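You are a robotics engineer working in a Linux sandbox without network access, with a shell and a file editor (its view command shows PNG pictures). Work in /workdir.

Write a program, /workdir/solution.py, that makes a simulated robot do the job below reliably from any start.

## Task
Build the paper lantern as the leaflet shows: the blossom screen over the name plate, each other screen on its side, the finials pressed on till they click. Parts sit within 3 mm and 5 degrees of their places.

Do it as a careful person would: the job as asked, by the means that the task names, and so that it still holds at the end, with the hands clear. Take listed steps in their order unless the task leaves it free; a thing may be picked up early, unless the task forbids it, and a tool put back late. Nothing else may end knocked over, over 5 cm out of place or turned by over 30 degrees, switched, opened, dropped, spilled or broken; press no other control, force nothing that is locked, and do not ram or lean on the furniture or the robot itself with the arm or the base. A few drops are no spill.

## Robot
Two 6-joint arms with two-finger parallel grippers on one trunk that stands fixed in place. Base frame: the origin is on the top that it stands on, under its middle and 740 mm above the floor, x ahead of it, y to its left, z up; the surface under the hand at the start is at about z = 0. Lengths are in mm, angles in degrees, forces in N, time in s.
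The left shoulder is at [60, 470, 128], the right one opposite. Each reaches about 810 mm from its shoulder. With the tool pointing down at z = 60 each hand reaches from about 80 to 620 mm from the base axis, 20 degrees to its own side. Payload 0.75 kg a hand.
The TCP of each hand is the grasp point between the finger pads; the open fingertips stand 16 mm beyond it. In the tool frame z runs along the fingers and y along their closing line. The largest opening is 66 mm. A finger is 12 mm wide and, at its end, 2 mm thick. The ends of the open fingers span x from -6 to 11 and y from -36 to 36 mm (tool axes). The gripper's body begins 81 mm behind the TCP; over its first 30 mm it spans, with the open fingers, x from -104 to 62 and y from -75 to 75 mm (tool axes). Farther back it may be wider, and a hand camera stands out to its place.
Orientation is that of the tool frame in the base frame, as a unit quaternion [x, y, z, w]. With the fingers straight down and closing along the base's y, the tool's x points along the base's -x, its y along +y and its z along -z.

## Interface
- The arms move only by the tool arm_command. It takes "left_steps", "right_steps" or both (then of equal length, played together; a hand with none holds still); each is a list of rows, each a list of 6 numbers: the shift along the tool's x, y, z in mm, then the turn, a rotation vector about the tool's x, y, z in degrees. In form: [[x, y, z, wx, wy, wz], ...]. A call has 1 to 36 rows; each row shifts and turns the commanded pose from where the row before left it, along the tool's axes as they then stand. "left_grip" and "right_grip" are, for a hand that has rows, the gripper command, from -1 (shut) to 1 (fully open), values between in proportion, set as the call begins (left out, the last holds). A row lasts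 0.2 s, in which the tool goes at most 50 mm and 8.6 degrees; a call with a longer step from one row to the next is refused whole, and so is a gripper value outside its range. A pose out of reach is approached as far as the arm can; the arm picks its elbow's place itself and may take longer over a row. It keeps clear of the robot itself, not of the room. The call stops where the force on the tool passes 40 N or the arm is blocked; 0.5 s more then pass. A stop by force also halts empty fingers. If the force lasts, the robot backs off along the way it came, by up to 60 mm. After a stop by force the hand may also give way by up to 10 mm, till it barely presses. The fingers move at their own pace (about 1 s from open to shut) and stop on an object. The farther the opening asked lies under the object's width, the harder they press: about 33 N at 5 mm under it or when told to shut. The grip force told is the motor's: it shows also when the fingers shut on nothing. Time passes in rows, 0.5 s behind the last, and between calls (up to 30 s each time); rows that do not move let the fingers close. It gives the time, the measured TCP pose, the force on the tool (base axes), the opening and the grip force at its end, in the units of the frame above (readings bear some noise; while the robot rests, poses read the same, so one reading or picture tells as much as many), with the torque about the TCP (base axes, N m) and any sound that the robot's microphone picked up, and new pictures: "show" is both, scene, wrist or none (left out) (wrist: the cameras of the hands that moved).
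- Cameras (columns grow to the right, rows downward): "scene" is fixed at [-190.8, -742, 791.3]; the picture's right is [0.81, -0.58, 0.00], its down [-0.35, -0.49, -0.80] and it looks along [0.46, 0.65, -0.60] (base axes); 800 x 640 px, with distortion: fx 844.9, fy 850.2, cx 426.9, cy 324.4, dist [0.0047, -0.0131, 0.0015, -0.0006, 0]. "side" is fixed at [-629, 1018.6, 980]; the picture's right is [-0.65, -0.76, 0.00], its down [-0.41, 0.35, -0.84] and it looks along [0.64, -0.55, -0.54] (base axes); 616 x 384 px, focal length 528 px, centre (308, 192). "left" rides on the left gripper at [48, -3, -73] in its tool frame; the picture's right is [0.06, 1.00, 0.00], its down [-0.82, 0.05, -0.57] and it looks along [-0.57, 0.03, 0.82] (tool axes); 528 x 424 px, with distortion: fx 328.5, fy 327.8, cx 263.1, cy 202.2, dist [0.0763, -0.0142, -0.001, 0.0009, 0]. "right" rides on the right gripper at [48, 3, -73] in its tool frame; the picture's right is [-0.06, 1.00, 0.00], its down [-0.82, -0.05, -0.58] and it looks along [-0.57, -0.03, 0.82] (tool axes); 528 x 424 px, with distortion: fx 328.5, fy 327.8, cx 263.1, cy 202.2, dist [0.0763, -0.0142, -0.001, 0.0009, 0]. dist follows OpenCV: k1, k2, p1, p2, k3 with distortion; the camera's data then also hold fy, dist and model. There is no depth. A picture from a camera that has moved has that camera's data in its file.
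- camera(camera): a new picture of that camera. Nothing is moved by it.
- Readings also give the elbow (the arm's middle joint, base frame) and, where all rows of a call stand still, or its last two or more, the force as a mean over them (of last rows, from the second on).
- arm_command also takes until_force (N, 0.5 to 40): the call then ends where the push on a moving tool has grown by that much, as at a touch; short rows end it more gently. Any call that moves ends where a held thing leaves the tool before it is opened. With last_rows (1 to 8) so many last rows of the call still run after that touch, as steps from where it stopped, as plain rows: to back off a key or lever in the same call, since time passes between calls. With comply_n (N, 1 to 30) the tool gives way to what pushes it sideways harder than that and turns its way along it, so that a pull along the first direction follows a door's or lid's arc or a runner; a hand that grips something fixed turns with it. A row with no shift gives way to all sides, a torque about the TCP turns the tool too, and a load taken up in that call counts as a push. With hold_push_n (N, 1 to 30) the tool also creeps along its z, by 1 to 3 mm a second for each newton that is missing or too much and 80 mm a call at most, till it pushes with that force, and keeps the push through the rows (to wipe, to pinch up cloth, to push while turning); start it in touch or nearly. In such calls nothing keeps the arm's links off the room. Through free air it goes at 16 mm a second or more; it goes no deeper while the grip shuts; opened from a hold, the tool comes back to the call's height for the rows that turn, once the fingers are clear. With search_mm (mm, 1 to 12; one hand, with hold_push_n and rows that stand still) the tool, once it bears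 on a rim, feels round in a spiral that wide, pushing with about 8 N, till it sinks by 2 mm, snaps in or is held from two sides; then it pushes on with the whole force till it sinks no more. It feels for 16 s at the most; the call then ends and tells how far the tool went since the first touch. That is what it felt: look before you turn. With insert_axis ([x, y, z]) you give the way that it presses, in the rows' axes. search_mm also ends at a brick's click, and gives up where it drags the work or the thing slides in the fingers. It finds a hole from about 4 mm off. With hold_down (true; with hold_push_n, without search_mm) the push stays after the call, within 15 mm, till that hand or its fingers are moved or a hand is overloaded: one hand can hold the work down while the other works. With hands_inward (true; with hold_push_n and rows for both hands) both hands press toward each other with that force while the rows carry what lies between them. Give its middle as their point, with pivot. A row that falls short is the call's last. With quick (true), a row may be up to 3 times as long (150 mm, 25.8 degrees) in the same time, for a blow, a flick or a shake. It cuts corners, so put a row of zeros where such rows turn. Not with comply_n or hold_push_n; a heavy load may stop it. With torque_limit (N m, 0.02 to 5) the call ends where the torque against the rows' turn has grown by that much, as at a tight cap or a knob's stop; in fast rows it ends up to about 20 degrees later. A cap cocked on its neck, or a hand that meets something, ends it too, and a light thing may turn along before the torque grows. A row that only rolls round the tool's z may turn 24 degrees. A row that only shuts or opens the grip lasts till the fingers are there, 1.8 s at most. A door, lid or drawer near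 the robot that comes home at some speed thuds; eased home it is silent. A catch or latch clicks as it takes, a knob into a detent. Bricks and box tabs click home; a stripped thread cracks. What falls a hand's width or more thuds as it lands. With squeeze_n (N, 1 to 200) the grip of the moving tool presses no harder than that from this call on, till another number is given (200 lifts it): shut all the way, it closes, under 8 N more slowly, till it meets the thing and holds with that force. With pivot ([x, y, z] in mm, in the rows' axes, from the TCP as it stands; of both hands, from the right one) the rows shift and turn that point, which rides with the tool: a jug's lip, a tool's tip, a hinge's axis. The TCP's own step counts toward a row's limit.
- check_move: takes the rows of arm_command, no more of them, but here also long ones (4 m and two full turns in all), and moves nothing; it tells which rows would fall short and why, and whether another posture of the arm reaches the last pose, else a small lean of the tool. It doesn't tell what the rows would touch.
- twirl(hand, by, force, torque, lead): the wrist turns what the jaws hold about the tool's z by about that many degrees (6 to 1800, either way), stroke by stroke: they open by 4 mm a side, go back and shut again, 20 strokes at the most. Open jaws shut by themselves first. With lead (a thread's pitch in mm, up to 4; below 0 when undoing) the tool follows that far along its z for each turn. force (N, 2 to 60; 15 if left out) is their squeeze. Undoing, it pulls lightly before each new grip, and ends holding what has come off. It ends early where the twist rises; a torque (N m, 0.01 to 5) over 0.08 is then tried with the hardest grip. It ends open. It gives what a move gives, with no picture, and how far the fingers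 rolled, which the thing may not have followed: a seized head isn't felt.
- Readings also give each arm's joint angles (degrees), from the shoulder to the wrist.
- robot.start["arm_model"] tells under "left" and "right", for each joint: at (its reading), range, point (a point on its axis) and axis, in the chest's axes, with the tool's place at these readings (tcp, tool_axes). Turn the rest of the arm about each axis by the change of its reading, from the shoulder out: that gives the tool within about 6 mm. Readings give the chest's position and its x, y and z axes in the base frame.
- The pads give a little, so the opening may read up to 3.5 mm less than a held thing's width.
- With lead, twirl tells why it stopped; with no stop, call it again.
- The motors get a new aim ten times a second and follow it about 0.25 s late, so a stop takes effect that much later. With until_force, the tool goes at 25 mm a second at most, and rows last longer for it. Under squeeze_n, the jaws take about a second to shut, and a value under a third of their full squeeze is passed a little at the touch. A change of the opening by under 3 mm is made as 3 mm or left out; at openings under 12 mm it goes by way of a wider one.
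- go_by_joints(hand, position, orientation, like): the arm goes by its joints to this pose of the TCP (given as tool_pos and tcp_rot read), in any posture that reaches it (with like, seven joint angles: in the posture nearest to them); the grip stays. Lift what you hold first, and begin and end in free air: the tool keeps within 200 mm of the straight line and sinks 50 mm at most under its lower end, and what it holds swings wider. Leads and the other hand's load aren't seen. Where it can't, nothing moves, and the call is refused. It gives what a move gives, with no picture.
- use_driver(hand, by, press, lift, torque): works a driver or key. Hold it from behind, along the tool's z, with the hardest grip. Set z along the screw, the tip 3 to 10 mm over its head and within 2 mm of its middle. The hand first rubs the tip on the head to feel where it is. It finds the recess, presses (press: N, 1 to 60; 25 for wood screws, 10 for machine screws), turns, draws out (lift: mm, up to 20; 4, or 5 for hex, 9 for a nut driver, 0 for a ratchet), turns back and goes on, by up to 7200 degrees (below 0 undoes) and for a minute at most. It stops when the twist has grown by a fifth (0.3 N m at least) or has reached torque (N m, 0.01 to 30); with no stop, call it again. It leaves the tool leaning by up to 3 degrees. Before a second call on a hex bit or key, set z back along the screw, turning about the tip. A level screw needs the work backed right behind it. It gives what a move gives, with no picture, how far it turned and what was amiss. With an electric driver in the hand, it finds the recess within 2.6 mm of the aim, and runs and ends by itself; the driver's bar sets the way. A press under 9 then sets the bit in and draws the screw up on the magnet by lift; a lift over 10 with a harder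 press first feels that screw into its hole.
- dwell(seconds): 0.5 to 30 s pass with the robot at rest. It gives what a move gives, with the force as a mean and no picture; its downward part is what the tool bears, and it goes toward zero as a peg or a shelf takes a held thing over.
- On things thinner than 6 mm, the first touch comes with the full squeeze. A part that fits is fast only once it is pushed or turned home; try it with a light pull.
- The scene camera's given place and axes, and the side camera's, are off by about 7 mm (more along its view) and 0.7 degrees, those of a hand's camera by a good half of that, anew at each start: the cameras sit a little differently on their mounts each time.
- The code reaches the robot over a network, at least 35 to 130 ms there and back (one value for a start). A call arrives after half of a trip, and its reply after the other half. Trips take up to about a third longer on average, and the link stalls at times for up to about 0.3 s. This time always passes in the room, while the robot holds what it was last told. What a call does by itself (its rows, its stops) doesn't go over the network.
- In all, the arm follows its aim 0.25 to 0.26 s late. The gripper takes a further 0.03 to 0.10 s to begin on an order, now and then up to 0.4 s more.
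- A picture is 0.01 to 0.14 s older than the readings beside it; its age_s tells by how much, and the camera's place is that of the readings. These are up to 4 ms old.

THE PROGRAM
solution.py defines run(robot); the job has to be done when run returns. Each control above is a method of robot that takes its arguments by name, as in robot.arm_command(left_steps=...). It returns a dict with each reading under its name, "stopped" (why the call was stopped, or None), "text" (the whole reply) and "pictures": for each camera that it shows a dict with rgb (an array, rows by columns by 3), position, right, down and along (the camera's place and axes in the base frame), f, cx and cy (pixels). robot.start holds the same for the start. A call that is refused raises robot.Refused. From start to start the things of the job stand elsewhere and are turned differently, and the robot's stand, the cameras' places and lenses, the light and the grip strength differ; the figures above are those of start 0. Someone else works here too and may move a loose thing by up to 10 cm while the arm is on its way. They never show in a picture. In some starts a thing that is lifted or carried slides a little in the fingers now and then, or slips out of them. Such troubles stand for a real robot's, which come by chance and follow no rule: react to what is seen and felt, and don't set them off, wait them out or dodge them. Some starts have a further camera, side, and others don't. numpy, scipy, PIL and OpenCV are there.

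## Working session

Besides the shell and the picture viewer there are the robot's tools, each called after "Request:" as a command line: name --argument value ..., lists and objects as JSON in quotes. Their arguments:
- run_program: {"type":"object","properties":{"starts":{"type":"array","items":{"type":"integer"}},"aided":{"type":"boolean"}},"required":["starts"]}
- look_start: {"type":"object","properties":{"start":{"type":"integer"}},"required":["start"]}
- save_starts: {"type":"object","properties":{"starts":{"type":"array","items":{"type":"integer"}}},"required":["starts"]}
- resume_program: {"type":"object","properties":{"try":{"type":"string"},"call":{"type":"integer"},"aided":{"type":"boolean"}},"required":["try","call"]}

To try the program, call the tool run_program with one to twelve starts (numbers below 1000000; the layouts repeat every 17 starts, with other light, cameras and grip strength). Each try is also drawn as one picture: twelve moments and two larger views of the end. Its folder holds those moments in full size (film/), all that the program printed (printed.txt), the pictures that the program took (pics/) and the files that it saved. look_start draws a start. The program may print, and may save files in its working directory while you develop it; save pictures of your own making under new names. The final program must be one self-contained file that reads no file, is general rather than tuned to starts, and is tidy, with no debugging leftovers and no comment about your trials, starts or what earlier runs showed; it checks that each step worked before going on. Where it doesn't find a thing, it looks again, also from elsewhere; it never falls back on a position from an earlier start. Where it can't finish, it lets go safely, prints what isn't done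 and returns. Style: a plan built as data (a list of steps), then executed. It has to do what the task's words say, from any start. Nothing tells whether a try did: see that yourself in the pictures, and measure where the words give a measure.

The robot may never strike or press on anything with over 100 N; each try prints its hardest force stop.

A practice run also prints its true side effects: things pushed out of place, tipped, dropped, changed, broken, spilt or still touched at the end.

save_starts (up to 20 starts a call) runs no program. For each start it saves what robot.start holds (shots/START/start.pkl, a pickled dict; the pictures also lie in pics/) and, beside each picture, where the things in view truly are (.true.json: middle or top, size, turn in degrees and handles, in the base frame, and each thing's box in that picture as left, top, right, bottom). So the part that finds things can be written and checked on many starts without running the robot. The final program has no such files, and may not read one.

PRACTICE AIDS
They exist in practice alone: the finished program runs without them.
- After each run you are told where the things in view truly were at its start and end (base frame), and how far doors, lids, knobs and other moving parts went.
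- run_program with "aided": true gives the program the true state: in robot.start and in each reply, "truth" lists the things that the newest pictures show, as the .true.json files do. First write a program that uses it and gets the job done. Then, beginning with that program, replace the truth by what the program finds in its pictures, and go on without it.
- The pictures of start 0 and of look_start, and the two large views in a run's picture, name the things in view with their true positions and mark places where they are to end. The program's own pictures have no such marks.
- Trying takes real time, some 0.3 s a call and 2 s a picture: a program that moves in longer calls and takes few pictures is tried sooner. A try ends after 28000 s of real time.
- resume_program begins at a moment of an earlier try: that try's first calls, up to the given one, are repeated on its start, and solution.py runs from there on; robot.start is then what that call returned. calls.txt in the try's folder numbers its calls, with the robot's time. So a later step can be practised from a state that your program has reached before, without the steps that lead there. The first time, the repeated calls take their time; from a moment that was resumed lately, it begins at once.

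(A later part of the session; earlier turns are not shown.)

Request:
run_program --starts '[100,101,102,103,104,105,106,107,108,109,110,111]' --aided false

```text
start 100: the program ran to its end; ended at 1137 s after 713 calls; force stops 0; side effects: none; picture: runs/031_start100/film.png
truly, at the start (base frame, mm): lantern base middle [218.0, 103.0, 54.0], turned -71.0 degrees; grooved post middle [235.0, 342.0, 81.0], turned -90.0 degrees; grooved post middle [295.0, 342.0, 81.0], turned 0.0 degrees; grooved post middle [235.0, 287.0, 81.0], turned -90.0 degrees; grooved post middle [295.0, 287.0, 81.0], turned 180.0 degrees; pink blossom screen middle [300.0, -95.0, 59.0], turned -90.0 degrees; green bamboo screen middle [200.0, -95.0, 59.0], turned -90.0 degrees; red leaf screen middle [350.0, -95.0, 59.0], turned -90.0 degrees; blue snowflake screen middle [250.0, -95.0, 59.0], turned -90.0 degrees; crown frame middle [443.0, 315.0, 16.0], turned -103.0 degrees; finial middle [163.0, -204.0, 16.0], turned -159.0 degrees; finial middle [239.0, -231.0, 16.0], turned 173.0 degrees; finial middle [408.0, -202.0, 16.0], turned -146.0 degrees; finial middle [286.0, -279.0, 16.0], turned 148.0 degrees; lantern leaflet middle [659.0, 540.0, 133.0], turned -90.0 degrees
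truly, at the end (base frame, mm): lantern base middle [218.0, 103.0, 54.0], turned -71.0 degrees; grooved post middle [257.0, 182.0, 93.0], turned -161.0 degrees; grooved post middle [179.0, 24.0, 93.0], turned 18.0 degrees; grooved post middle [140.0, 142.0, 93.0], turned -71.0 degrees; grooved post middle [296.0, 64.0, 93.0], turned 108.0 degrees; pink blossom screen middle [159.0, 83.0, 88.0], turned 108.0 degrees; green bamboo screen middle [238.0, 44.0, 88.0], turned -161.0 degrees; red leaf screen middle [277.0, 123.0, 88.0], turned -72.0 degrees; blue snowflake screen middle [198.0, 161.0, 88.0], turned -161.0 degrees; crown frame middle [218.0, 103.0, 150.0], turned -161.0 degrees; finial middle [140.0, 142.0, 172.0], turned 142.0 degrees; finial middle [257.0, 182.0, 172.0], turned -179.0 degrees; finial middle [179.0, 24.0, 172.0], turned -179.0 degrees; finial middle [296.0, 64.0, 172.0], turned 155.0 degrees; lantern leaflet middle [659.0, 540.0, 133.0], turned -90.0 degrees
press home the finial on pin 4: the left arm did not get through: stopped in row 2 (left hand): the held thing left the tool; the commanded pose is now the measured one
The lantern is built.

start 101: the program ran to its end; ended at 1100 s after 660 calls; force stops 0; side effects: none; picture: runs/031_start101/film.png
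truly, at the start (base frame, mm): lantern base middle [194.0, 130.0, 54.0], turned -85.0 degrees; grooved post middle [185.0, 343.0, 81.0], turned -90.0 degrees; grooved post middle [245.0, 342.0, 81.0], turned 0.0 degrees; grooved post middle [185.0, 288.0, 81.0], turned -90.0 degrees; grooved post middle [245.0, 288.0, 81.0], turned 180.0 degrees; pink blossom screen middle [250.0, -95.0, 59.0], turned -90.0 degrees; green bamboo screen middle [150.0, -95.0, 59.0], turned -90.0 degrees; red leaf screen middle [300.0, -95.0, 59.0], turned -90.0 degrees; blue snowflake screen middle [200.0, -95.0, 59.0], turned -90.0 degrees; crown frame middle [390.0, 332.0, 16.0], turned -90.0 degrees; finial middle [178.0, -223.0, 16.0], turned -167.0 degrees; finial middle [113.0, -253.0, 16.0], turned -161.0 degrees; finial middle [378.0, -107.0, 16.0], turned 162.0 degrees; finial middle [280.0, -211.0, 16.0], turned 175.0 degrees
truly, at the end (base frame, mm): lantern base middle [194.0, 130.0, 54.0], turned -85.0 degrees; grooved post middle [128.0, 187.0, 93.0], turned -85.0 degrees; grooved post middle [137.0, 63.0, 93.0], turned 5.0 degrees; grooved post middle [251.0, 197.0, 93.0], turned -176.0 degrees; grooved post middle [261.0, 73.0, 93.0], turned 95.0 degrees; pink blossom screen middle [132.0, 125.0, 88.0], turned -86.0 degrees; green bamboo screen middle [199.0, 68.0, 88.0], turned -175.0 degrees; red leaf screen middle [256.0, 135.0, 88.0], turned -85.0 degrees; blue snowflake screen middle [189.0, 192.0, 88.0], turned -175.0 degrees; crown frame middle [194.0, 130.0, 150.0], turned -175.0 degrees; finial middle [137.0, 63.0, 172.0], turned 81.0 degrees; finial middle [251.0, 197.0, 172.0], turned 152.0 degrees; finial middle [128.0, 187.0, 172.0], turned 109.0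 degrees; finial middle [261.0, 73.0, 172.0], turned 169.0 degrees; lantern leaflet middle [591.0, 541.0, 133.0], turned -90.0 degrees
The lantern is built.

start 102: the program ran to its end; ended at 1180 s after 715 calls; force stops 0; side effects: none; picture: runs/031_start102/film.png
truly, at the start (base frame, mm): lantern base middle [178.0, 100.0, 54.0], turned -102.0 degrees; grooved post middle [185.0, 343.0, 81.0], turned -90.0 degrees; grooved post middle [245.0, 342.0, 81.0], turned 0.0 degrees; grooved post middle [185.0, 288.0, 81.0], turned -90.0 degrees; grooved post middle [245.0, 288.0, 81.0], turned 180.0 degrees; pink blossom screen middle [250.0, -95.0, 59.0], turned -90.0 degrees; green bamboo screen middle [150.0, -95.0, 59.0], turned -90.0 degrees; red leaf screen middle [300.0, -95.0, 59.0], turned -90.0 degrees; blue snowflake screen middle [200.0, -95.0, 59.0], turned -90.0 degrees; crown frame middle [376.0, 335.0, 16.0], turned -68.0 degrees; finial middle [84.0, -111.0, 16.0], turned 144.0 degrees; finial middle [92.0, -251.0, 16.0], turned 173.0 degrees; finial middle [188.0, -207.0, 16.0], turned 150.0 degrees; finial middle [174.0, -292.0, 16.0], turned 179.0 degrees; lantern leaflet middle [609.0, 540.0, 133.0], turned -90.0 degrees
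truly, at the end (base frame, mm): lantern base middle [178.0, 100.0, 54.0], turned -102.0 degrees; grooved post middle [130.0, 174.0, 93.0], turned -102.0 degrees; grooved post middle [104.0, 53.0, 93.0], turned -12.0 degrees; grooved post middle [252.0, 148.0, 93.0], turned 167.0 degrees; grooved post middle [226.0, 27.0, 93.0], turned 77.0 degrees; pink blossom screen middle [117.0, 113.0, 88.0], turned -102.0 degrees; green bamboo screen middle [165.0, 40.0, 88.0], turned 168.0 degrees; red leaf screen middle [238.0, 87.0, 88.0], turned -102.0 degrees; blue snowflake screen middle [191.0, 161.0, 88.0], turned 168.0 degrees; crown frame middle [178.0, 100.0, 150.0], turned 168.0 degrees; finial middle [252.0, 148.0, 172.0], turned 72.0 degrees; finial middle [226.0, 27.0, 172.0], turned 70.0 degrees; finial middle [130.0, 174.0, 172.0], turned 101.0 degrees; finial middle [104.0, 53.0, 172.0], turned 126.0 degrees; lantern leaflet middle [609.0, 540.0, 133.0], turned -90.0 degrees
set a finial on pin 3: the finial is not where it was
The lantern is built.

start 103: the program ran to its end; ended at 1113 s after 695 calls; force stops 0; side effects: none; picture: runs/031_start103/film.png
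truly, at the start (base frame, mm): lantern base middle [234.0, 127.0, 54.0], turned -90.0 degrees; grooved post middle [185.0, 342.0, 81.0], turned -90.0 degrees; grooved post middle [245.0, 342.0, 81.0], turned 0.0 degrees; grooved post middle [185.0, 287.0, 81.0], turned -90.0 degrees; grooved post middle [245.0, 287.0, 81.0], turned 180.0 degrees; pink blossom screen middle [250.0, -95.0, 59.0], turned -90.0 degrees; green bamboo screen middle [150.0, -95.0, 59.0], turned -90.0 degrees; red leaf screen middle [300.0, -95.0, 59.0], turned -90.0 degrees; blue snowflake screen middle [200.0, -95.0, 59.0], turned -90.0 degrees; crown frame middle [379.0, 315.0, 16.0], turned -93.0 degrees; finial middle [152.0, -219.0, 16.0], turned 174.0 degrees; finial middle [187.0, -282.0, 16.0], turned 174.0 degrees; finial middle [318.0, -196.0, 16.0], turned -179.0 degrees; finial middle [298.0, -292.0, 16.0], turned -167.0 degrees
truly, at the end (base frame, mm): lantern base middle [234.0, 127.0, 54.0], turned -90.0 degrees; grooved post middle [172.0, 190.0, 93.0], turned -90.0 degrees; grooved post middle [172.0, 66.0, 93.0], turned 0.0 degrees; grooved post middle [296.0, 189.0, 93.0], turned 180.0 degrees; grooved post middle [295.0, 65.0, 93.0], turned 90.0 degrees; pink blossom screen middle [172.0, 128.0, 88.0], turned -90.0 degrees; green bamboo screen middle [234.0, 65.0, 88.0], turned 0.0 degrees; red leaf screen middle [296.0, 127.0, 88.0], turned -90.0 degrees; blue snowflake screen middle [234.0, 190.0, 88.0], turned 0.0 degrees; crown frame middle [233.0, 128.0, 150.0], turned -91.0 degrees; finial middle [295.0, 65.0, 172.0], turned 121.0 degrees; finial middle [172.0, 190.0, 172.0], turned 152.0 degrees; finial middle [296.0, 189.0, 172.0], turned -176.0 degrees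; finial middle [172.0, 66.0, 172.0], turned 167.0 degrees; lantern leaflet middle [606.0, 540.0, 133.0], turned -89.0 degrees
set a post at corner 3: the post does not go in
lay on the crown: the left arm did not get through: stopped in row 7 (left hand): the held thing left the tool; the commanded pose is now the measured one
The lantern is built.

start 104: the program ran to its end; ended at 1093 s after 688 calls; force stops 0; side effects: none; picture: runs/031_start104/film.png
truly, at the start (base frame, mm): lantern base middle [225.0, 114.0, 54.0], turned -77.0 degrees; grooved post middle [185.0, 342.0, 81.0], turned -90.0 degrees; grooved post middle [245.0, 342.0, 81.0], turned 0.0 degrees; grooved post middle [185.0, 287.0, 81.0], turned -90.0 degrees; grooved post middle [245.0, 287.0, 81.0], turned 180.0 degrees; pink blossom screen middle [250.0, -95.0, 59.0], turned -90.0 degrees; green bamboo screen middle [150.0, -95.0, 59.0], turned -90.0 degrees; red leaf screen middle [300.0, -95.0, 59.0], turned -90.0 degrees; blue snowflake screen middle [200.0, -95.0, 59.0], turned -90.0 degrees; crown frame middle [380.0, 336.0, 16.0], turned -93.0 degrees; finial middle [97.0, -86.0, 16.0], turned -161.0 degrees; finial middle [151.0, -298.0, 16.0], turned -152.0 degrees; finial middle [386.0, -112.0, 16.0], turned -171.0 degrees; finial middle [174.0, -228.0, 16.0], turned 148.0 degrees; lantern leaflet middle [597.0, 531.0, 133.0], turned -90.0 degrees
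truly, at the end (base frame, mm): lantern base middle [225.0, 114.0, 54.0], turned -77.0 degrees; grooved post middle [151.0, 161.0, 93.0], turned -77.0 degrees; grooved post middle [178.0, 40.0, 93.0], turned 12.0 degrees; grooved post middle [271.0, 189.0, 93.0], turned -168.0 degrees; grooved post middle [299.0, 68.0, 93.0], turned 102.0 degrees; pink blossom screen middle [164.0, 101.0, 88.0], turned -77.0 degrees; green bamboo screen middle [238.0, 54.0, 88.0], turned 13.0 degrees; red leaf screen middle [286.0, 128.0, 88.0], turned -77.0 degrees; blue snowflake screen middle [210.0, 175.0, 88.0], turned 13.0 degrees; crown frame middle [225.0, 114.0, 150.0], turned -167.0 degrees; finial middle [271.0, 189.0, 172.0], turned 179.0 degrees; finial middle [299.0, 68.0, 172.0], turned -162.0 degrees; finial middle [178.0, 40.0, 172.0], turned 151.0 degrees; finial middle [151.0, 161.0, 172.0], turned 94.0 degrees; lantern leaflet middle [597.0, 531.0, 133.0], turned -90.0 degrees
The lantern is built.

start 105: the program ran to its end; ended at 1148 s after 697 calls; force stops 0; side effects: none; picture: runs/031_start105/film.png
truly, at the start (base frame, mm): lantern base middle [250.0, 71.0, 54.0], turned -82.0 degrees; grooved post middle [185.0, 292.0, 81.0], turned -90.0 degrees; grooved post middle [245.0, 292.0, 81.0], turned 0.0 degrees; grooved post middle [185.0, 237.0, 81.0], turned -90.0 degrees; grooved post middle [245.0, 237.0, 81.0], turned 180.0 degrees; pink blossom screen middle [250.0, -145.0, 59.0], turned -90.0 degrees; green bamboo screen middle [150.0, -145.0, 59.0], turned -90.0 degrees; red leaf screen middle [300.0, -145.0, 59.0], turned -90.0 degrees; blue snowflake screen middle [200.0, -145.0, 59.0], turned -90.0 degrees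; crown frame middle [380.0, 285.0, 16.0], turned -91.0 degrees; finial middle [210.0, -276.0, 16.0], turned 170.0 degrees; finial middle [173.0, -319.0, 16.0], turned -167.0 degrees; finial middle [312.0, -246.0, 16.0], turned 174.0 degrees; finial middle [296.0, -341.0, 16.0], turned 163.0 degrees; lantern leaflet middle [595.0, 460.0, 133.0], turned -88.0 degrees
truly, at the end (base frame, mm): lantern base middle [250.0, 71.0, 54.0], turned -82.0 degrees; grooved post middle [302.0, 142.0, 93.0], turned -171.0 degrees; grooved post middle [197.0, 1.0, 93.0], turned 8.0 degrees; grooved post middle [179.0, 124.0, 93.0], turned -82.0 degrees; grooved post middle [320.0, 19.0, 93.0], turned 98.0 degrees; pink blossom screen middle [188.0, 63.0, 88.0], turned -82.0 degrees; green bamboo screen middle [259.0, 10.0, 88.0], turned 8.0 degrees; red leaf screen middle [311.0, 80.0, 88.0], turned -81.0 degrees; blue snowflake screen middle [240.0, 133.0, 88.0], turned -172.0 degrees; crown frame middle [250.0, 72.0, 150.0], turned -172.0 degrees; finial middle [179.0, 124.0, 172.0], turned 173.0 degrees; finial middle [302.0, 142.0, 172.0], turned 123.0 degrees; finial middle [198.0, 1.0, 172.0], turned -170.0 degrees; finial middle [320.0, 19.0, 172.0], turned -157.0 degrees; lantern leaflet middle [595.0, 460.0, 133.0], turned -88.0 degrees
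The lantern is built.

start 106: the program ran to its end; ended at 1126 s after 688 calls; force stops 0; side effects: none; picture: runs/031_start106/film.png
truly, at the start (base frame, mm): lantern base middle [244.0, 111.0, 54.0], turned -108.0 degrees; grooved post middle [185.0, 342.0, 81.0], turned -90.0 degrees; grooved post middle [245.0, 342.0, 81.0], turned 0.0 degrees; grooved post middle [185.0, 287.0, 81.0], turned -90.0 degrees; grooved post middle [245.0, 287.0, 81.0], turned 180.0 degrees; pink blossom screen middle [250.0, -95.0, 59.0], turned -90.0 degrees; green bamboo screen middle [150.0, -95.0, 59.0], turned -90.0 degrees; red leaf screen middle [300.0, -95.0, 59.0], turned -90.0 degrees; blue snowflake screen middle [200.0, -95.0, 59.0], turned -90.0 degrees; crown frame middle [401.0, 343.0, 16.0], turned -90.0 degrees; finial middle [334.0, -103.0, 16.0], turned -164.0 degrees; finial middle [86.0, -267.0, 16.0], turned -154.0 degrees; finial middle [277.0, -186.0, 16.0], turned -148.0 degrees; finial middle [335.0, -237.0, 16.0], turned 159.0 degrees; lantern leaflet middle [594.0, 537.0, 133.0], turned -90.0 degrees
truly, at the end (base frame, mm): lantern base middle [244.0, 111.0, 54.0], turned -108.0 degrees; grooved post middle [205.0, 189.0, 93.0], turned -108.0 degrees; grooved post middle [166.0, 71.0, 93.0], turned -18.0 degrees; grooved post middle [322.0, 151.0, 93.0], turned 162.0 degrees; grooved post middle [284.0, 33.0, 93.0], turned 72.0 degrees; pink blossom screen middle [185.0, 131.0, 88.0], turned -108.0 degrees; green bamboo screen middle [226.0, 52.0, 88.0], turned -18.0 degrees; red leaf screen middle [304.0, 92.0, 88.0], turned -108.0 degrees; blue snowflake screen middle [263.0, 170.0, 88.0], turned -18.0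 degrees; crown frame middle [245.0, 111.0, 150.0], turned -108.0 degrees; finial middle [322.0, 151.0, 172.0], turned 130.0 degrees; finial middle [284.0, 33.0, 172.0], turned 105.0 degrees; finial middle [166.0, 71.0, 172.0], turned 157.0 degrees; finial middle [205.0, 189.0, 172.0], turned 137.0 degrees; lantern leaflet middle [594.0, 537.0, 133.0], turned -90.0 degrees
set a finial on pin 1: the finial is not where it was
The lantern is built.

start 107: the program ran to its end; ended at 1086 s after 672 calls; force stops 0; side effects: none; picture: runs/031_start107/film.png
truly, at the start (base frame, mm): lantern base middle [236.0, 132.0, 54.0], turned -92.0 degrees; grooved post middle [185.0, 343.0, 81.0], turned -90.0 degrees; grooved post middle [245.0, 342.0, 81.0], turned 0.0 degrees; grooved post middle [185.0, 288.0, 81.0], turned -90.0 degrees; grooved post middle [245.0, 288.0, 81.0], turned 180.0 degrees; pink blossom screen middle [250.0, -95.0, 59.0], turned -90.0 degrees; green bamboo screen middle [150.0, -95.0, 59.0], turned -90.0 degrees; red leaf screen middle [300.0, -95.0, 59.0], turned -90.0 degrees; blue snowflake screen middle [200.0, -95.0, 59.0], turned -90.0 degrees; crown frame middle [372.0, 341.0, 16.0], turned -95.0 degrees; finial middle [141.0, -200.0, 16.0], turned -167.0 degrees; finial middle [149.0, -264.0, 16.0], turned 179.0 degrees; finial middle [361.0, -117.0, 16.0], turned 175.0 degrees; finial middle [261.0, -258.0, 16.0], turned -167.0 degrees; lantern leaflet middle [594.0, 532.0, 133.0], turned -92.0 degrees
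truly, at the end (base frame, mm): lantern base middle [236.0, 132.0, 54.0], turned -92.0 degrees; grooved post middle [176.0, 197.0, 93.0], turned -92.0 degrees; grooved post middle [171.0, 73.0, 93.0], turned -2.0 degrees; grooved post middle [300.0, 192.0, 93.0], turned 178.0 degrees; grooved post middle [295.0, 68.0, 93.0], turned 88.0 degrees; pink blossom screen middle [174.0, 135.0, 88.0], turned -92.0 degrees; green bamboo screen middle [233.0, 71.0, 88.0], turned -2.0 degrees; red leaf screen middle [297.0, 131.0, 88.0], turned -92.0 degrees; blue snowflake screen middle [238.0, 195.0, 88.0], turned -2.0 degrees; crown frame middle [236.0, 133.0, 150.0], turned 178.0 degrees; finial middle [300.0, 192.0, 172.0], turned 155.0 degrees; finial middle [171.0, 73.0, 172.0], turned 92.0 degrees; finial middle [295.0, 68.0, 172.0], turned 177.0 degrees; finial middle [176.0, 197.0, 172.0], turned 178.0 degrees; lantern leaflet middle [594.0, 532.0, 133.0], turned -92.0 degrees
The lantern is built.

start 108: the program ran to its end; ended at 1141 s after 676 calls; force stops 0; side effects: none; picture: runs/031_start108/film.png
truly, at the start (base frame, mm): lantern base middle [238.0, 126.0, 54.0], turned -93.0 degrees; grooved post middle [185.0, 342.0, 81.0], turned -90.0 degrees; grooved post middle [245.0, 342.0, 81.0], turned 0.0 degrees; grooved post middle [185.0, 287.0, 81.0], turned -90.0 degrees; grooved post middle [245.0, 287.0, 81.0], turned 180.0 degrees; pink blossom screen middle [250.0, -95.0, 59.0], turned -90.0 degrees; green bamboo screen middle [150.0, -95.0, 59.0], turned -90.0 degrees; red leaf screen middle [300.0, -95.0, 59.0], turned -90.0 degrees; blue snowflake screen middle [200.0, -95.0, 59.0], turned -90.0 degrees; crown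 frame middle [390.0, 326.0, 16.0], turned -90.0 degrees; finial middle [87.0, -133.0, 16.0], turned 172.0 degrees; finial middle [120.0, -289.0, 16.0], turned -155.0 degrees; finial middle [392.0, -224.0, 16.0], turned 159.0 degrees; finial middle [255.0, -205.0, 16.0], turned -151.0 degrees; lantern leaflet middle [592.0, 505.0, 133.0], turned -89.0 degrees
truly, at the end (base frame, mm): lantern base middle [238.0, 127.0, 54.0], turned -93.0 degrees; grooved post middle [179.0, 192.0, 93.0], turned -93.0 degrees; grooved post middle [173.0, 68.0, 93.0], turned -3.0 degrees; grooved post middle [303.0, 186.0, 93.0], turned 177.0 degrees; grooved post middle [297.0, 62.0, 93.0], turned 87.0 degrees; pink blossom screen middle [176.0, 130.0, 88.0], turned -92.0 degrees; green bamboo screen middle [235.0, 65.0, 88.0], turned -3.0 degrees; red leaf screen middle [300.0, 124.0, 88.0], turned -93.0 degrees; blue snowflake screen middle [241.0, 189.0, 88.0], turned -3.0 degrees; crown frame middle [238.0, 126.0, 150.0], turned 178.0 degrees; finial middle [303.0, 186.0, 172.0], turned 71.0 degrees; finial middle [297.0, 62.0, 172.0], turned 102.0 degrees; finial middle [173.0, 68.0, 172.0], turned 138.0 degrees; finial middle [179.0, 192.0, 172.0], turned -180.0 degrees; lantern leaflet middle [592.0, 505.0, 133.0], turned -89.0 degrees
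press home the finial on pin 2: the left arm did not get through: stopped in row 2 (left hand): the held thing left the tool; the commanded pose is now the measured one
The lantern is built.

start 109: the program ran to its end; ended at 1111 s after 652 calls; force stops 0; side effects: none; picture: runs/031_start109/film.png
truly, at the start (base frame, mm): lantern base middle [168.0, 132.0, 54.0], turned -105.0 degrees; grooved post middle [185.0, 343.0, 81.0], turned -90.0 degrees; grooved post middle [245.0, 342.0, 81.0], turned 0.0 degrees; grooved post middle [185.0, 288.0, 81.0], turned -90.0 degrees; grooved post middle [245.0, 288.0, 81.0], turned 180.0 degrees; pink blossom screen middle [250.0, -95.0, 59.0], turned -90.0 degrees; green bamboo screen middle [150.0, -95.0, 59.0], turned -90.0 degrees; red leaf screen middle [300.0, -95.0, 59.0], turned -90.0 degrees; blue snowflake screen middle [200.0, -95.0, 59.0], turned -90.0 degrees; crown frame middle [382.0, 305.0, 16.0], turned -89.0 degrees; finial middle [104.0, -136.0, 16.0], turned -149.0 degrees; finial middle [222.0, -212.0, 16.0], turned -177.0 degrees; finial middle [359.0, -85.0, 16.0], turned -142.0 degrees; finial middle [382.0, -138.0, 16.0], turned 168.0 degrees
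truly, at the end (base frame, mm): lantern base middle [168.0, 132.0, 54.0], turned -105.0 degrees; grooved post middle [124.0, 208.0, 93.0], turned -105.0 degrees; grooved post middle [91.0, 88.0, 93.0], turned -15.0 degrees; grooved post middle [244.0, 175.0, 93.0], turned 165.0 degrees; grooved post middle [211.0, 56.0, 93.0], turned 75.0 degrees; pink blossom screen middle [107.0, 148.0, 88.0], turned -105.0 degrees; green bamboo screen middle [150.0, 72.0, 88.0], turned 165.0 degrees; red leaf screen middle [227.0, 116.0, 88.0], turned -105.0 degrees; blue snowflake screen middle [183.0, 192.0, 88.0], turned 165.0 degrees; crown frame middle [168.0, 131.0, 150.0], turned 165.0 degrees; finial middle [244.0, 175.0, 172.0], turned 88.0 degrees; finial middle [91.0, 88.0, 172.0], turned 148.0 degrees; finial middle [211.0, 56.0, 172.0], turned 131.0 degrees; finial middle [124.0, 208.0, 172.0], turned 141.0 degrees; lantern leaflet middle [595.0, 536.0, 133.0], turned -87.0 degrees
check the lantern: the left arm did not get through: out of reach
The lantern is built.

start 110: the program ran to its end; ended at 1078 s after 666 calls; force stops 0; side effects: none; picture: runs/031_start110/film.png
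truly, at the start (base frame, mm): lantern base middle [225.0, 116.0, 54.0], turned -99.0 degrees; grooved post middle [185.0, 342.0, 81.0], turned -90.0 degrees; grooved post middle [245.0, 342.0, 81.0], turned 0.0 degrees; grooved post middle [185.0, 287.0, 81.0], turned -90.0 degrees; grooved post middle [245.0, 287.0, 81.0], turned 180.0 degrees; pink blossom screen middle [250.0, -95.0, 59.0], turned -90.0 degrees; green bamboo screen middle [150.0, -95.0, 59.0], turned -90.0 degrees; red leaf screen middle [300.0, -95.0, 59.0], turned -90.0 degrees; blue snowflake screen middle [200.0, -95.0, 59.0], turned -90.0 degrees; crown frame middle [396.0, 330.0, 16.0], turned -87.0 degrees; finial middle [310.0, -245.0, 16.0], turned 174.0 degrees; finial middle [105.0, -168.0, 16.0], turned -170.0 degrees; finial middle [265.0, -191.0, 16.0], turned 169.0 degrees; finial middle [204.0, -215.0, 16.0], turned -175.0 degrees
truly, at the end (base frame, mm): lantern base middle [225.0, 116.0, 54.0], turned -99.0 degrees; grooved post middle [174.0, 187.0, 93.0], turned -99.0 degrees; grooved post middle [154.0, 65.0, 93.0], turned -9.0 degrees; grooved post middle [296.0, 167.0, 93.0], turned 171.0 degrees; grooved post middle [276.0, 44.0, 93.0], turned 80.0 degrees; pink blossom screen middle [164.0, 125.0, 88.0], turned -99.0 degrees; green bamboo screen middle [215.0, 55.0, 88.0], turned 171.0 degrees; red leaf screen middle [286.0, 105.0, 88.0], turned -99.0 degrees; blue snowflake screen middle [234.0, 177.0, 88.0], turned -10.0 degrees; crown frame middle [225.0, 116.0, 150.0], turned 171.0 degrees; finial middle [174.0, 187.0, 172.0], turned 170.0 degrees; finial middle [296.0, 167.0, 172.0], turned 62.0 degrees; finial middle [276.0, 44.0, 172.0], turned 138.0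 degrees; finial middle [154.0, 65.0, 172.0], turned 152.0 degrees; lantern leaflet middle [609.0, 540.0, 133.0], turned -90.0 degrees
The lantern is built.

start 111: the program ran to its end; ended at 1128 s after 673 calls; force stops 0; side effects: none; picture: runs/031_start111/film.png
truly, at the start (base frame, mm): lantern base middle [190.0, 139.0, 54.0], turned -83.0 degrees; grooved post middle [185.0, 343.0, 81.0], turned -90.0 degrees; grooved post middle [245.0, 342.0, 81.0], turned 0.0 degrees; grooved post middle [185.0, 288.0, 81.0], turned -90.0 degrees; grooved post middle [245.0, 288.0, 81.0], turned 180.0 degrees; pink blossom screen middle [250.0, -95.0, 59.0], turned -90.0 degrees; green bamboo screen middle [150.0, -95.0, 59.0], turned -90.0 degrees; red leaf screen middle [300.0, -95.0, 59.0], turned -90.0 degrees; blue snowflake screen middle [200.0, -95.0, 59.0], turned -90.0 degrees; crown frame middle [395.0, 320.0, 16.0], turned -90.0 degrees; finial middle [119.0, -186.0, 16.0], turned 161.0 degrees; finial middle [103.0, -286.0, 16.0], turned -152.0 degrees; finial middle [359.0, -86.0, 16.0], turned -158.0 degrees; lantern leaflet middle [595.0, 534.0, 133.0], turned -88.0 degrees
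truly, at the end (base frame, mm): lantern base middle [190.0, 139.0, 54.0], turned -83.0 degrees; grooved post middle [121.0, 194.0, 93.0], turned -84.0 degrees; grooved post middle [135.0, 70.0, 93.0], turned 7.0 degrees; grooved post middle [245.0, 208.0, 93.0], turned -174.0 degrees; grooved post middle [258.0, 84.0, 93.0], turned 97.0 degrees; pink blossom screen middle [128.0, 132.0, 88.0], turned -84.0 degrees; green bamboo screen middle [197.0, 78.0, 88.0], turned -173.0 degrees; red leaf screen middle [251.0, 146.0, 88.0], turned -84.0 degrees; blue snowflake screen middle [183.0, 201.0, 88.0], turned -173.0 degrees; crown frame middle [190.0, 139.0, 150.0], turned -174.0 degrees; finial middle [258.0, 84.0, 172.0], turned 113.0 degrees; finial middle [245.0, 208.0, 172.0], turned -154.0 degrees; finial middle [135.0, 70.0, 172.0], turned 123.0 degrees; finial middle [121.0, 194.0, 172.0], turned 169.0 degrees; lantern leaflet middle [595.0, 534.0, 133.0], turned -88.0 degrees
press home the finial on pin 1: the left arm did not get through: stopped in row 2 (left hand): the held thing left the tool; the commanded pose is now the measured one
The lantern is built.
```

```bash
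cd /workdir; ls runs/031_start103 runs/031_start103/film; ls runs/031_start103/pics | wc -l; ls runs/031_start103/pics | sed -n 1,6p; grep -v -E "arm_command$|camera$" runs/031_start103/calls.txt | head
```

```text
runs/031_start103:
calls.txt
film
film.png
pics
printed.txt
solution.py

runs/031_start103/film:
00_0s.png
01_46s.png
02_84s.png
03_124s.png
04_178s.png
05_248s.png
06_398s.png
07_551s.png
08_723s.png
09_851s.png
10_997s.png
11_1113s.png
564
000_left.json
000_left.png
000_right.json
000_right.png
000_scene.json
000_scene.png
```

View /workdir/runs/031_start103/film.png

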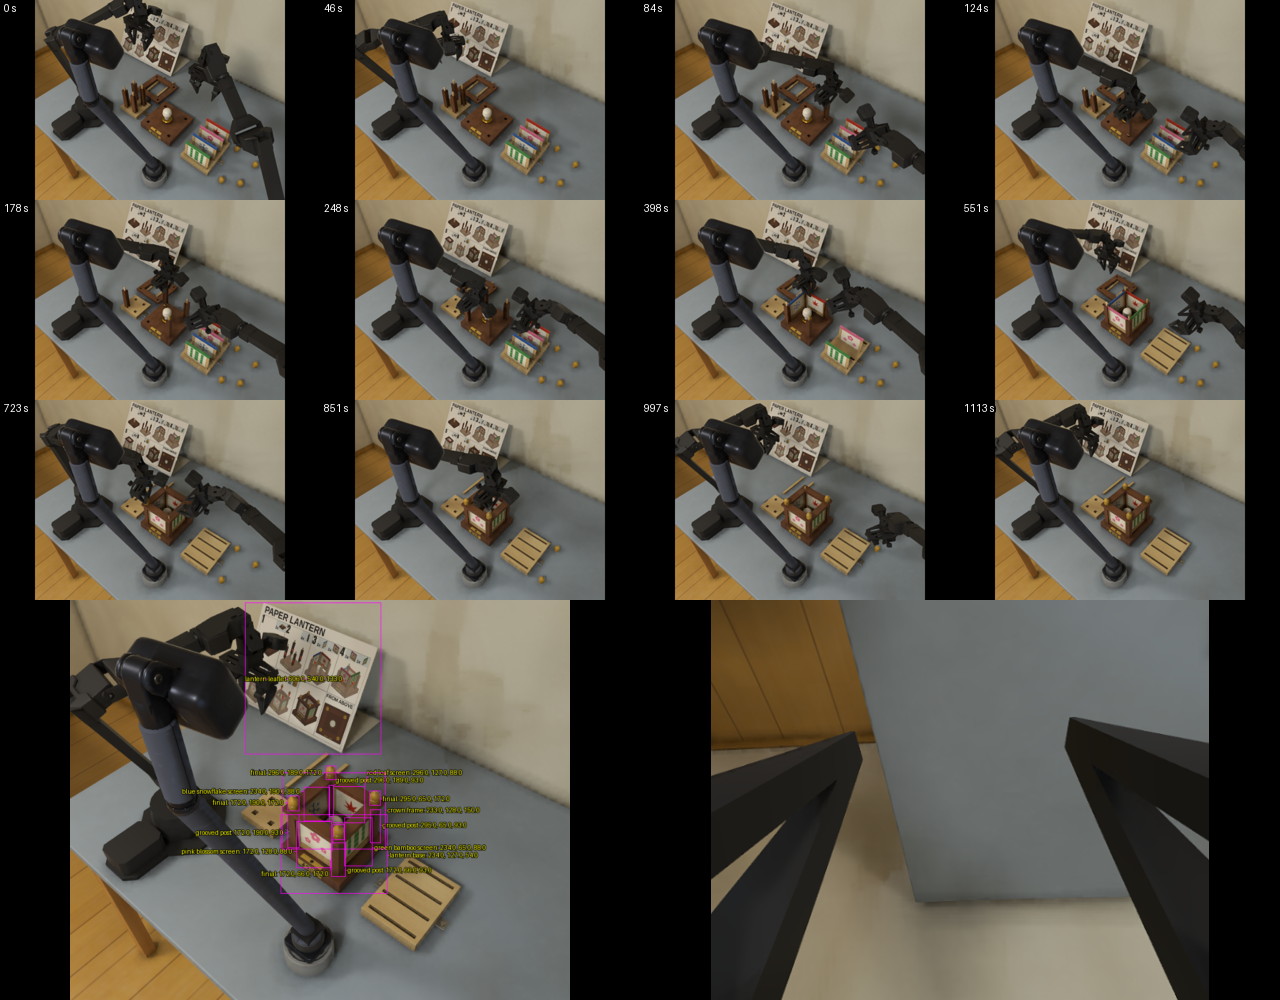

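```bash
cd /workdir && awk '$2>545 && $2<670' runs/031_start103/calls.txt | awk '{printf "%s:%s:%s ",$1,int($2),substr($4,1,1)}'; echo; ls runs/031_start103/pics/*.png | xargs -n1 basename | tr '\n' ' ' | cut -c1500-3200; cat runs/031_start103/pics/150_*.json | head -c 600; cat tmp/mo.py
```

```text
367:551:a 368:551:c 369:553:a 370:553:c 371:554:a 372:556:a 373:557:a 374:559:a 375:561:a 376:563:a 377:565:a 378:567:a 379:571:a 380:571:c 381:577:a 382:577:c 383:579:a 384:579:c 385:581:a 386:582:a 387:584:a 388:586:a 389:588:a 390:588:c 391:592:a 392:596:a 393:596:c 394:596:c 395:599:a 396:600:a 397:600:c 398:600:c 399:603:a 400:603:c 401:603:c 402:607:a 403:607:c 404:607:c 405:610:a 406:612:a 407:614:a 408:614:c 409:615:c 410:618:a 411:618:c 412:623:a 413:623:c 414:632:a 415:632:c 416:648:a 417:648:c 418:650:a 419:650:c 420:652:a 421:654:a 422:655:a 423:657:a 424:659:a 425:659:c 426:665:a 427:666:c 428:668:a 429:669:a 
280_left.png 281_right.png 283_left.png 284_right.png 286_left.png 287_right.png 291_left.png 292_right.png 296_left.png 297_right.png 302_left.png 303_right.png 306_left.png 308_left.png 315_left.png 318_left.png 319_right.png 322_left.png 323_right.png 325_left.png 326_right.png 330_left.png 331_right.png 333_left.png 334_right.png 337_left.png 338_right.png 340_left.png 341_right.png 343_left.png 344_right.png 348_left.png 349_right.png 354_left.png 355_right.png 359_left.png 360_right.png 363_left.png 365_left.png 372_left.png 375_left.png 376_right.png 379_left.png 380_right.png 382_left.png 383_right.png 387_left.png 388_right.png 390_left.png 391_right.png 393_left.png 394_right.png 398_left.png 399_right.png 403_left.png 404_right.png 408_left.png 409_right.png 412_left.png 414_left.png 424_left.png 426_left.png 428_left.png 435_left.png 438_left.png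 439_right.png 442_left.png 443_right.png 445_left.png 446_right.png 448_left.png 449_right.png 454_left.png 455_right.png 457_left.png 459_right.png 461_right.png 464_right.png 466_right.png 472_right.png 474_right.png 482_right.png 486_left.png 488_left.png 494_left.png 497_left.png 498_right.png 501_left.png 502_right.png 504_left.png 505_right.png 511_left.png 512_right.png 515_left.png 516_right.png 518_left.png 519_right.png 521_left.png 522_right.png 530_right.png 533_right.png 535_right.png 541_right.png 543_right.png 551_right.png 554_left.png 557_left.png 563_left.png 566_left.png 567_right.png 570_left.png 571_right.png 573_left.png 574_right.png 579_left.png 580_right.png 583_left.png 584_right.png 587_left.png 588_right.png 590_left.png 591_right.png 603_right.png 605_right.png 607_right.png 613_right.png 6
import sys,cv2,numpy as np,glob
# mo.py dir scale ncols names...
d=glob.glob('/workdir/runs/'+sys.argv[1]+'*')[0];sc=float(sys.argv[2]);nc=int(sys.argv[3]);ims=[]
for n in sys.argv[4:]:
    n,*crop=n.split(':')
    f=sorted(glob.glob(d+'/'+n+'*'))[0];im=cv2.imread(f)
    if crop:
        x,y,w,h=map(int,crop[0].split(','));im=im[y:y+h,x:x+w]
    im=cv2.resize(im,None,fx=sc,fy=sc,interpolation=cv2.INTER_AREA if sc<1 else cv2.INTER_CUBIC);cv2.putText(im,f.split('/')[-1][:-4],(5,im.shape[0]-6),0,.5,(0,255,255),1);ims.append(im)
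H=max(i.shape[0] for i in ims);W=max(i.shape[1] for i in ims)
ims=[np.pad(i,((0,H-i.shape[0]),(0,W-i.shape[1]),(0,0))) for i in ims]
while len(ims)%nc: ims.append(ims[0]*0)
cv2.imwrite('/workdir/tmp/a.png',np.vstack([np.hstack(ims[i:i+nc]) for i in range(0,len(ims),nc)]))cat: 'runs/031_start103/pics/150_*.json': No such file or directory
```

```bash
cd /workdir && python3 tmp/mo.py 031_start103 0.5 5 pics/412_left.png pics/414_left.png pics/424_left.png pics/426_left.png pics/428_left.png pics/435_left.png pics/438_left.png pics/439_right.png pics/448_left.png pics/454_left.png
```

```text
(no output)
```

View /workdir/tmp/a.png

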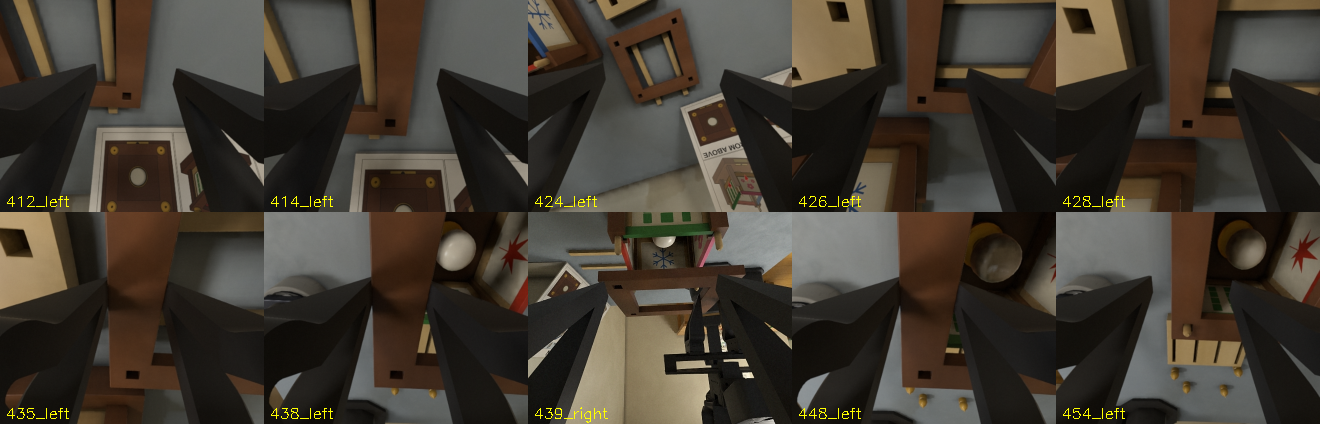

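```bash
cd /workdir && PYTHONPATH=tmp python3 tmp/t29.py 028 029 2>&1 | sed -E 's/ +/ /g; s/\[ /[/g' | grep -v "^runs" | cut -c1-170 | head -50; grep -H "left the tool" runs/02[5-9]*/printed.txt | grep -v press | cut -c1-150
```

```text
Traceback (most recent call last):
 File "/workdir/tmp/t29.py", line 1, in <module>
 from off import *
 File "/workdir/tmp/off.py", line 1, in <module>
 import sys,types,pickle,glob,time,numpy as np,cv2
ModuleNotFoundError: No module named 'cv2'
runs/027_start28/printed.txt:set a post at corner 3: the left arm did not get through: stopped in row 9 (left hand): the held thing left the tool; the
runs/028_start18/printed.txt:set a finial on pin 3: the right arm did not get through: stopped in row 7 (right hand): the held thing left the tool; th
runs/029_start34/printed.txt:set a finial on pin 1: the right arm did not get through: stopped in row 6 (right hand): the held thing left the tool; th
```

```bash
cd /workdir && python3 tmp/t29.py 028 029 2>&1 | sed -E 's/ +/ /g; s/\[ /[/g' | grep -v "^runs" | cut -c1-170 | head -40; cat runs/027_start28/printed.txt | cut -c1-200; awk '/MOVE 1[45][0-9]/,/LOSE 170/' runs/027_start28/log.txt | grep -v -E "match|bear" | sed -E 's/(screen r|post rac):[0-9]+\/[0-9.]+ ?//g; s/ +/ /g' | cut -c1-200
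```

```text
 114 post left err [1 1 0 0 0 0 0] x [-4 -3 -3 -4 -4 -4 -3] z [9 9 9 9 9 9 9] pitch [-2 -1 -1 -1 -1 -1 -1]
 198 red left err [-1 0 1 0 1 0 0 0 0] x [0 -1 -1 -1 -1 -1 -1 -1 -1] z [0 1 1 1 1 1 1 1 1] pitch [0 4 4 4 4 4 4 4 4]
 550 finial right err [-5 -3] x [-1 -1] z [3 3] pitch [1 1]
 620 finial right err [16 -1] x [1 1] z [-1 -1] pitch [-1 -1]
 216 red left err [-1 1 1 0 0 0 0 0 1] x [0 0 0 0 0 0 0 0 0] z [3 2 2 2 2 2 2 2 2] pitch [0 0 0 0 0 0 0 0 0]
 436 finial left err [1 0 0 0] x [-2 0 0 0] z [-3 -1 -1 -1] pitch [-1 -5 -6 -5]
 404 finial left err [-3 0 0 0] x [-1 0 0 0] z [4 -2 -2 -2] pitch [2 1 0 0]
 610 finial left err [-3 0 0 1] x [-2 0 0 0] z [4 0 0 0] pitch [2 -1 -1 -1]
 391 finial right err [-9 -8] x [-4 -4] z [9 9] pitch [1 1]
 290 green left err [-3 0 0 0 0 -1 -1 0 0] x [-3 -3 -3 -3 -3 -3 -3 -3 -3] z [-3 -6 -6 -6 -6 -6 -6 -5 -5] pitch [0 0 0 0 0 0 0 0 0]
 559 finial left err [-4 1 0 1] x [-2 0 -1 -1] z [4 1 2 2] pitch [0 -2 -2 -2]
 632 finial left err [-1 2 1 2 2 1] x [-1 -2 -1 -1 -1 -1] z [-8 -9 -9 -9 -9 -9] pitch [-2 -3 -3 -3 -3 -3]
 406 finial left err [1 1 0 0] x [-1 0 0 0] z [-4 -4 -4 -4] pitch [1 0 0 0]
 591 finial right err [-1 0] x [-1 -1] z [-1 0] pitch [4 3]
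 630 finial left err [0 1 1 1] x [-2 -2 -2 -2] z [-5 -5 -5 -5] pitch [0 0 0 0]
 311 green left err [-1 0 0 1 0 0 0 0 0] x [-1 0 0 0 0 0 0 0 0] z [3 3 3 2 2 2 2 2 2] pitch [1 6 6 6 6 6 6 6 6]
 531 finial right err [1 0] x [-1 -1] z [-1 -13] pitch [0 -3]
 282 green left err [-2 1 0 0 0 0 0 0 -1] x [-2 -1 -1 -1 -1 -1 -1 -1 -1] z [-2 -4 -4 -4 -4 -4 -4 -5 -5] pitch [1 2 2 2 2 2 2 2 2]
 468 finial left err [0 1 1 1] x [0 -2 -2 -2] z [-2 0 0 0] pitch [0 4 4 4]
 65 post left err [1 0 0 1 0] x [3 3 3 3 3] z [4 4 4 3 4] pitch [-2 -2 -2 -2 -2]
 306 green left err [0 1 1 0 1 0 1 1 0] x [0 1 1 1 1 1 1 1 1] z [3 1 2 2 2 2 2 2 2] pitch [1 2 3 3 3 4 4 4 4]
 360 crown left err [0 0 0 0 -1 0 0] x [0 0 0 0 0 0 0] z [-2 4 4 4 4 4 4] pitch [0 0 0 0 0 0 0]
 639 finial right err [549 117] x [0 0] z [2 2] pitch [0 -1]
 659 finial left err [17 2 1 1 1] x [-1 2 2 2 2] z [1 1 1 1 1] pitch [-1 -21 -22 -22 -23]
 352 crown left err [-2 0 0 -1 -1 0 0] x [-2 -1 -1 -1 -1 -1 -1] z [1 0 0 6 6 6 6] pitch [0 0 0 0 0 0 0]
 423 finial left err [0 0 0 0] x [-2 -1 -1 -1] z [-3 -1 0 -1] pitch [-1 -5 -5 -5]
 105 post left err [0 0 1 0 0] x [1 1 1 1 1] z [6 6 6 6 7] pitch [0 0 0 0 0]
 304 green left err [-1 0 0 0 0 0 0 0 0] x [-1 0 0 0 0 0 0 0 0] z [0 -2 -2 -3 -3 -2 -3 -3 -3] pitch [3 4 4 4 4 4 4 4 4]
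 137 blue left err [1 1 0 0 1 1 1 1 0] x [-1 -1 -1 -1 -1 -1 -1 -1 0] z [12 11 11 11 11 11 11 11 11] pitch [17 18 18 18 18 18 18 18 17]
 292 green left err [3 1 0 0 0 0 0 0 0] x [-1 1 1 1 1 1 1 1 1] z [0 -1 -1 -1 -1 -1 -1 -1 -1] pitch [-6 2 2 2 2 2 2 2 2]
 242 pink left err [0 1 0 0 1 1 1 0 1] x [-2 -2 -2 -2 -2 -3 -3 -3 -3] z [-4 -5 -5 -5 -5 -4 -5 -5 -5] pitch [-1 0 0 0 0 1 1 1 1]
 548 finial left err [0 1 0 1] x [-3 -3 -3 -3] z [-4 -3 -3 -3] pitch [-1 0 0 0]
 290 green left err [-2 0 0 0 0 0 0 0 0] x [0 0 0 0 0 0 0 0 0] z [3 1 1 1 0 1 0 1 0] pitch [4 3 3 3 3 3 3 3 3]
 196 red left err [-1 0 1 1 0 1 0 1 1] x [-2 -2 -2 -2 -2 -2 -2 -2 -2] z [-3 -3 -3 -3 -3 -3 -3 -3 -3] pitch [-1 -1 -1 -1 -1 -1 -1 -1 -1]
 412 finial right err [-1 4] x [0 0] z [0 1] pitch [0 0]
 486 finial right err [0 4] x [0 0] z [-1 -1] pitch [-1 -1]
 553 finial right err [0 4] x [-1 -1] z [0 0] pitch [1 0]
 645 finial left err [2 1 -1 -1 -1 -1 -1 2 1] x [0 -1 -2 -2 -2 -2 -2 -2 -3] z [-2 1 2 2 1 1 1 -1 -4] pitch [0 6 5 4 4 3 3 4 10]
 633 finial right err [1 -5] x [1 1] z [-1 -1] pitch [-1 0]
 154 blue left err [12 2 1 1 1 1 1 1 0] x [-3 -1 -2 -2 -2 -2 -2 -2 -2] z [1 7 8 8 8 7 8 8 8] pitch [1 15 15 15 15 15 15 15 15]
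set a post at corner 3: the left arm did not get through: stopped in row 9 (left hand): the held thing left the tool; the commanded pose is now the measured one
set a post at corner 3: sees no way to take the post
set a post at corner 3: sees no way to take the post
set a post at corner 3: sees no way to take the post
set a post at corner 3: sees no way to take the post
Not done: set a post at corner 3; slide in the blue screen; slide in the red screen; slide in the pink screen; slide in the green screen; lay on the crown; look over the finials; set a finial on pin 3
```

```bash
cd /workdir && grep -n -B22 -A14 "LOSE 170" runs/027_start28/log.txt | grep -v -E "match|bear" | sed -E 's/(screen r|post rac):[0-9]+\/[0-9.]+ ?//g; s/ +/ /g' | cut -c1-190; cat tmp/t28.py
```

```text
128- miss [-0.32 -0.48 8.18 0.27 0.39 -0.21] inhand [-0.04 0.06 -1.01 0.27 -0.48 0.18] 18.9 [-0.1 -0.8 1.3]
129-look 139 lr base:413/0.84 blue:19/0.32 red:193/0.99 pink:95/0.92 green:9/0.00 post:264/0.70 post:297/0.89 post:62/0.97 crown:84/0.95 finial:25/0.72
130-SITS post True [ 0.08 -0.2 -0.21 0.16 -0.08 0.23] 264 0.7
131-===== 139 5 set a post at corner 3 77
132-MOVE 139 post left 1.4 from [183.81 240.29 6.01] tilt 0 to [180.78 111.13 18.3 ]
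133-look 141 l base:168/0.89 red:48/0.92 pink:21/0.76 green:20/1.00 post:97/0.80 post:59/0.80 crown:157/0.91
134-look 143 l base:182/0.89 red:20/0.90 pink:12/0.83 green:12/1.00 post:137/0.91 post:16/0.81 post:60/0.77 crown:133/0.98
135- closed 147 [-0.38 0.03 0.06 0.05 0.09 -0.35] 19.2
136-look 149 l base:86/0.88 pink:6/0.83 green:7/1.00 post:169/0.54 post:6/0.50 post:35/0.77 crown:109/1.00
137- miss [-131.13 12.44 9.58 -0.1 0.74 -4.55] inhand [ 0.4 -0.15 -0.32 -0.49 -0.22 0.16] 19.2 [ 0.2 -0.2 -2.8]
138-watch right True [181.08 110.8 33.3 ] [ 137.33 -118.35 177.94] 41
139-look 153 lr base:375/0.70 blue:80/1.00 red:14/1.00 pink:152/0.95 green:35/0.91 post:260/0.53 post:189/0.79 post:78/0.94 post:225/0.89 crown:18/0.94
140- miss [-1.5 0. 43.95 0.41 -0.38 -0.05] inhand [ 0.74 -0.16 1.93 -0.53 -0.79 0.18] 19.2 [-1.3 2.7 -1.6]
141-look 157 lr base:381/0.68 blue:79/1.00 red:11/1.00 pink:144/0.94 green:43/0.81 post:257/0.51 post:165/0.79 post:89/0.84 post:228/0.86 crown:18/0.94
142- miss [ 0.43 -0.61 27.07 0.18 -0.19 0.07] inhand [ 0.75 -0.16 1.71 -0.48 -0.79 0.22] 19.2 [ 0.5 -0.2 2.4]
143-look 160 lr base:372/0.68 blue:80/0.99 red:11/1.00 pink:142/0.94 green:44/0.80 post:266/0.50 post:160/0.80 post:89/0.84 post:242/0.89 crown:19/0.95
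144- miss [ 2.65 -0.24 23.31 -0.07 -0.52 -0.02] inhand [ 0.64 -0.14 1.75 -0.2 -0.71 0.4 ] 19.2 [ 0.3 -1.1 12.1]
145-look 164 lr base:378/0.69 blue:84/0.99 red:10/1.00 pink:145/0.92 green:46/0.89 post:261/0.57 post:168/0.79 post:84/0.85 post:240/0.90 crown:19/0.95
146- miss [-0.2 0.34 25.53 -0.06 0.26 0.09] inhand [ 0.62 -0.11 2.52 -0.17 -0.42 0.27] 19.2 [ 1.2 -2.3 1.7]
147-look 167 lr base:362/0.69 blue:85/0.99 red:10/1.00 pink:142/0.95 green:48/0.88 post:269/0.58 post:162/0.77 post:81/0.89 post:243/0.88 crown:19/0.95
148- miss [ -0.92 -0.16 18.76 -0.11 0.07 -89.85] inhand [ 0.59 -0.09 3.1 -0.49 -0.22 90.2 ] 19.2 [ 1.4 -1.5 0.7]
149->>> set a post at corner 3: the left arm did not get through: stopped in row 9 (left hand): the held thing left the tool; the commanded pose is now the measured one
150:LOSE 170 post [181.16 111.04 102.67] Support(expected=269, share=np.float64(0.5762081784386617))
151-watch left True [181.06 110.95 0. ] [169.2 154.67 297.51] 11
152-look 173 l base:179/0.66 blue:28/0.89 red:92/0.83 pink:81/0.72 green:73/0.71 post:24/0.46 post:123/0.78 post:61/0.56 crown:172/0.89 finial:14/1.00
156-watch right True [252.86 -90.09 34.64] [ 249.65 -125.65 269.85] 9
157-look 176 r base:185/0.92 blue:94/0.68 red:118/0.79 pink:56/0.54 green:89/0.97 post:46/0.85 post:107/0.93 post:51/0.82 crown:166/0.96 finial:22/0.50
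162-watch left True [230. 110. 0.] [212.53 156.32 303.3 ] 10
163-look 179 l base:185/0.69 blue:47/0.91 red:76/0.76 pink:38/0.89 post:72/0.71 post:86/0.67 post:53/0.72 crown:245/0.78 finial:6/1.00
from off import *
R=readrec(glob.glob("runs/"+sys.argv[1]+"*")[0],False);s=sys.argv[5] if len(sys.argv)>5 else 'left'
for i in range(int(sys.argv[2]),int(sys.argv[3])+1):
    n,k,r=R[i]
    if n=='camera': continue
    t=[t['centre'] for t in r.get('truth',[]) if sys.argv[4] in t['name'] and np.linalg.norm(np.array(t['centre'][:2])-r[s+'_tool_pos'][:2])<50]
    print(i,len(k.get(s+'_steps',[])),r.get(s+'_tool_pos'),r.get(s+'_ft_force'),r.get(s+'_finger_gap'),r.get(s+'_grasp_force'),*t)
```

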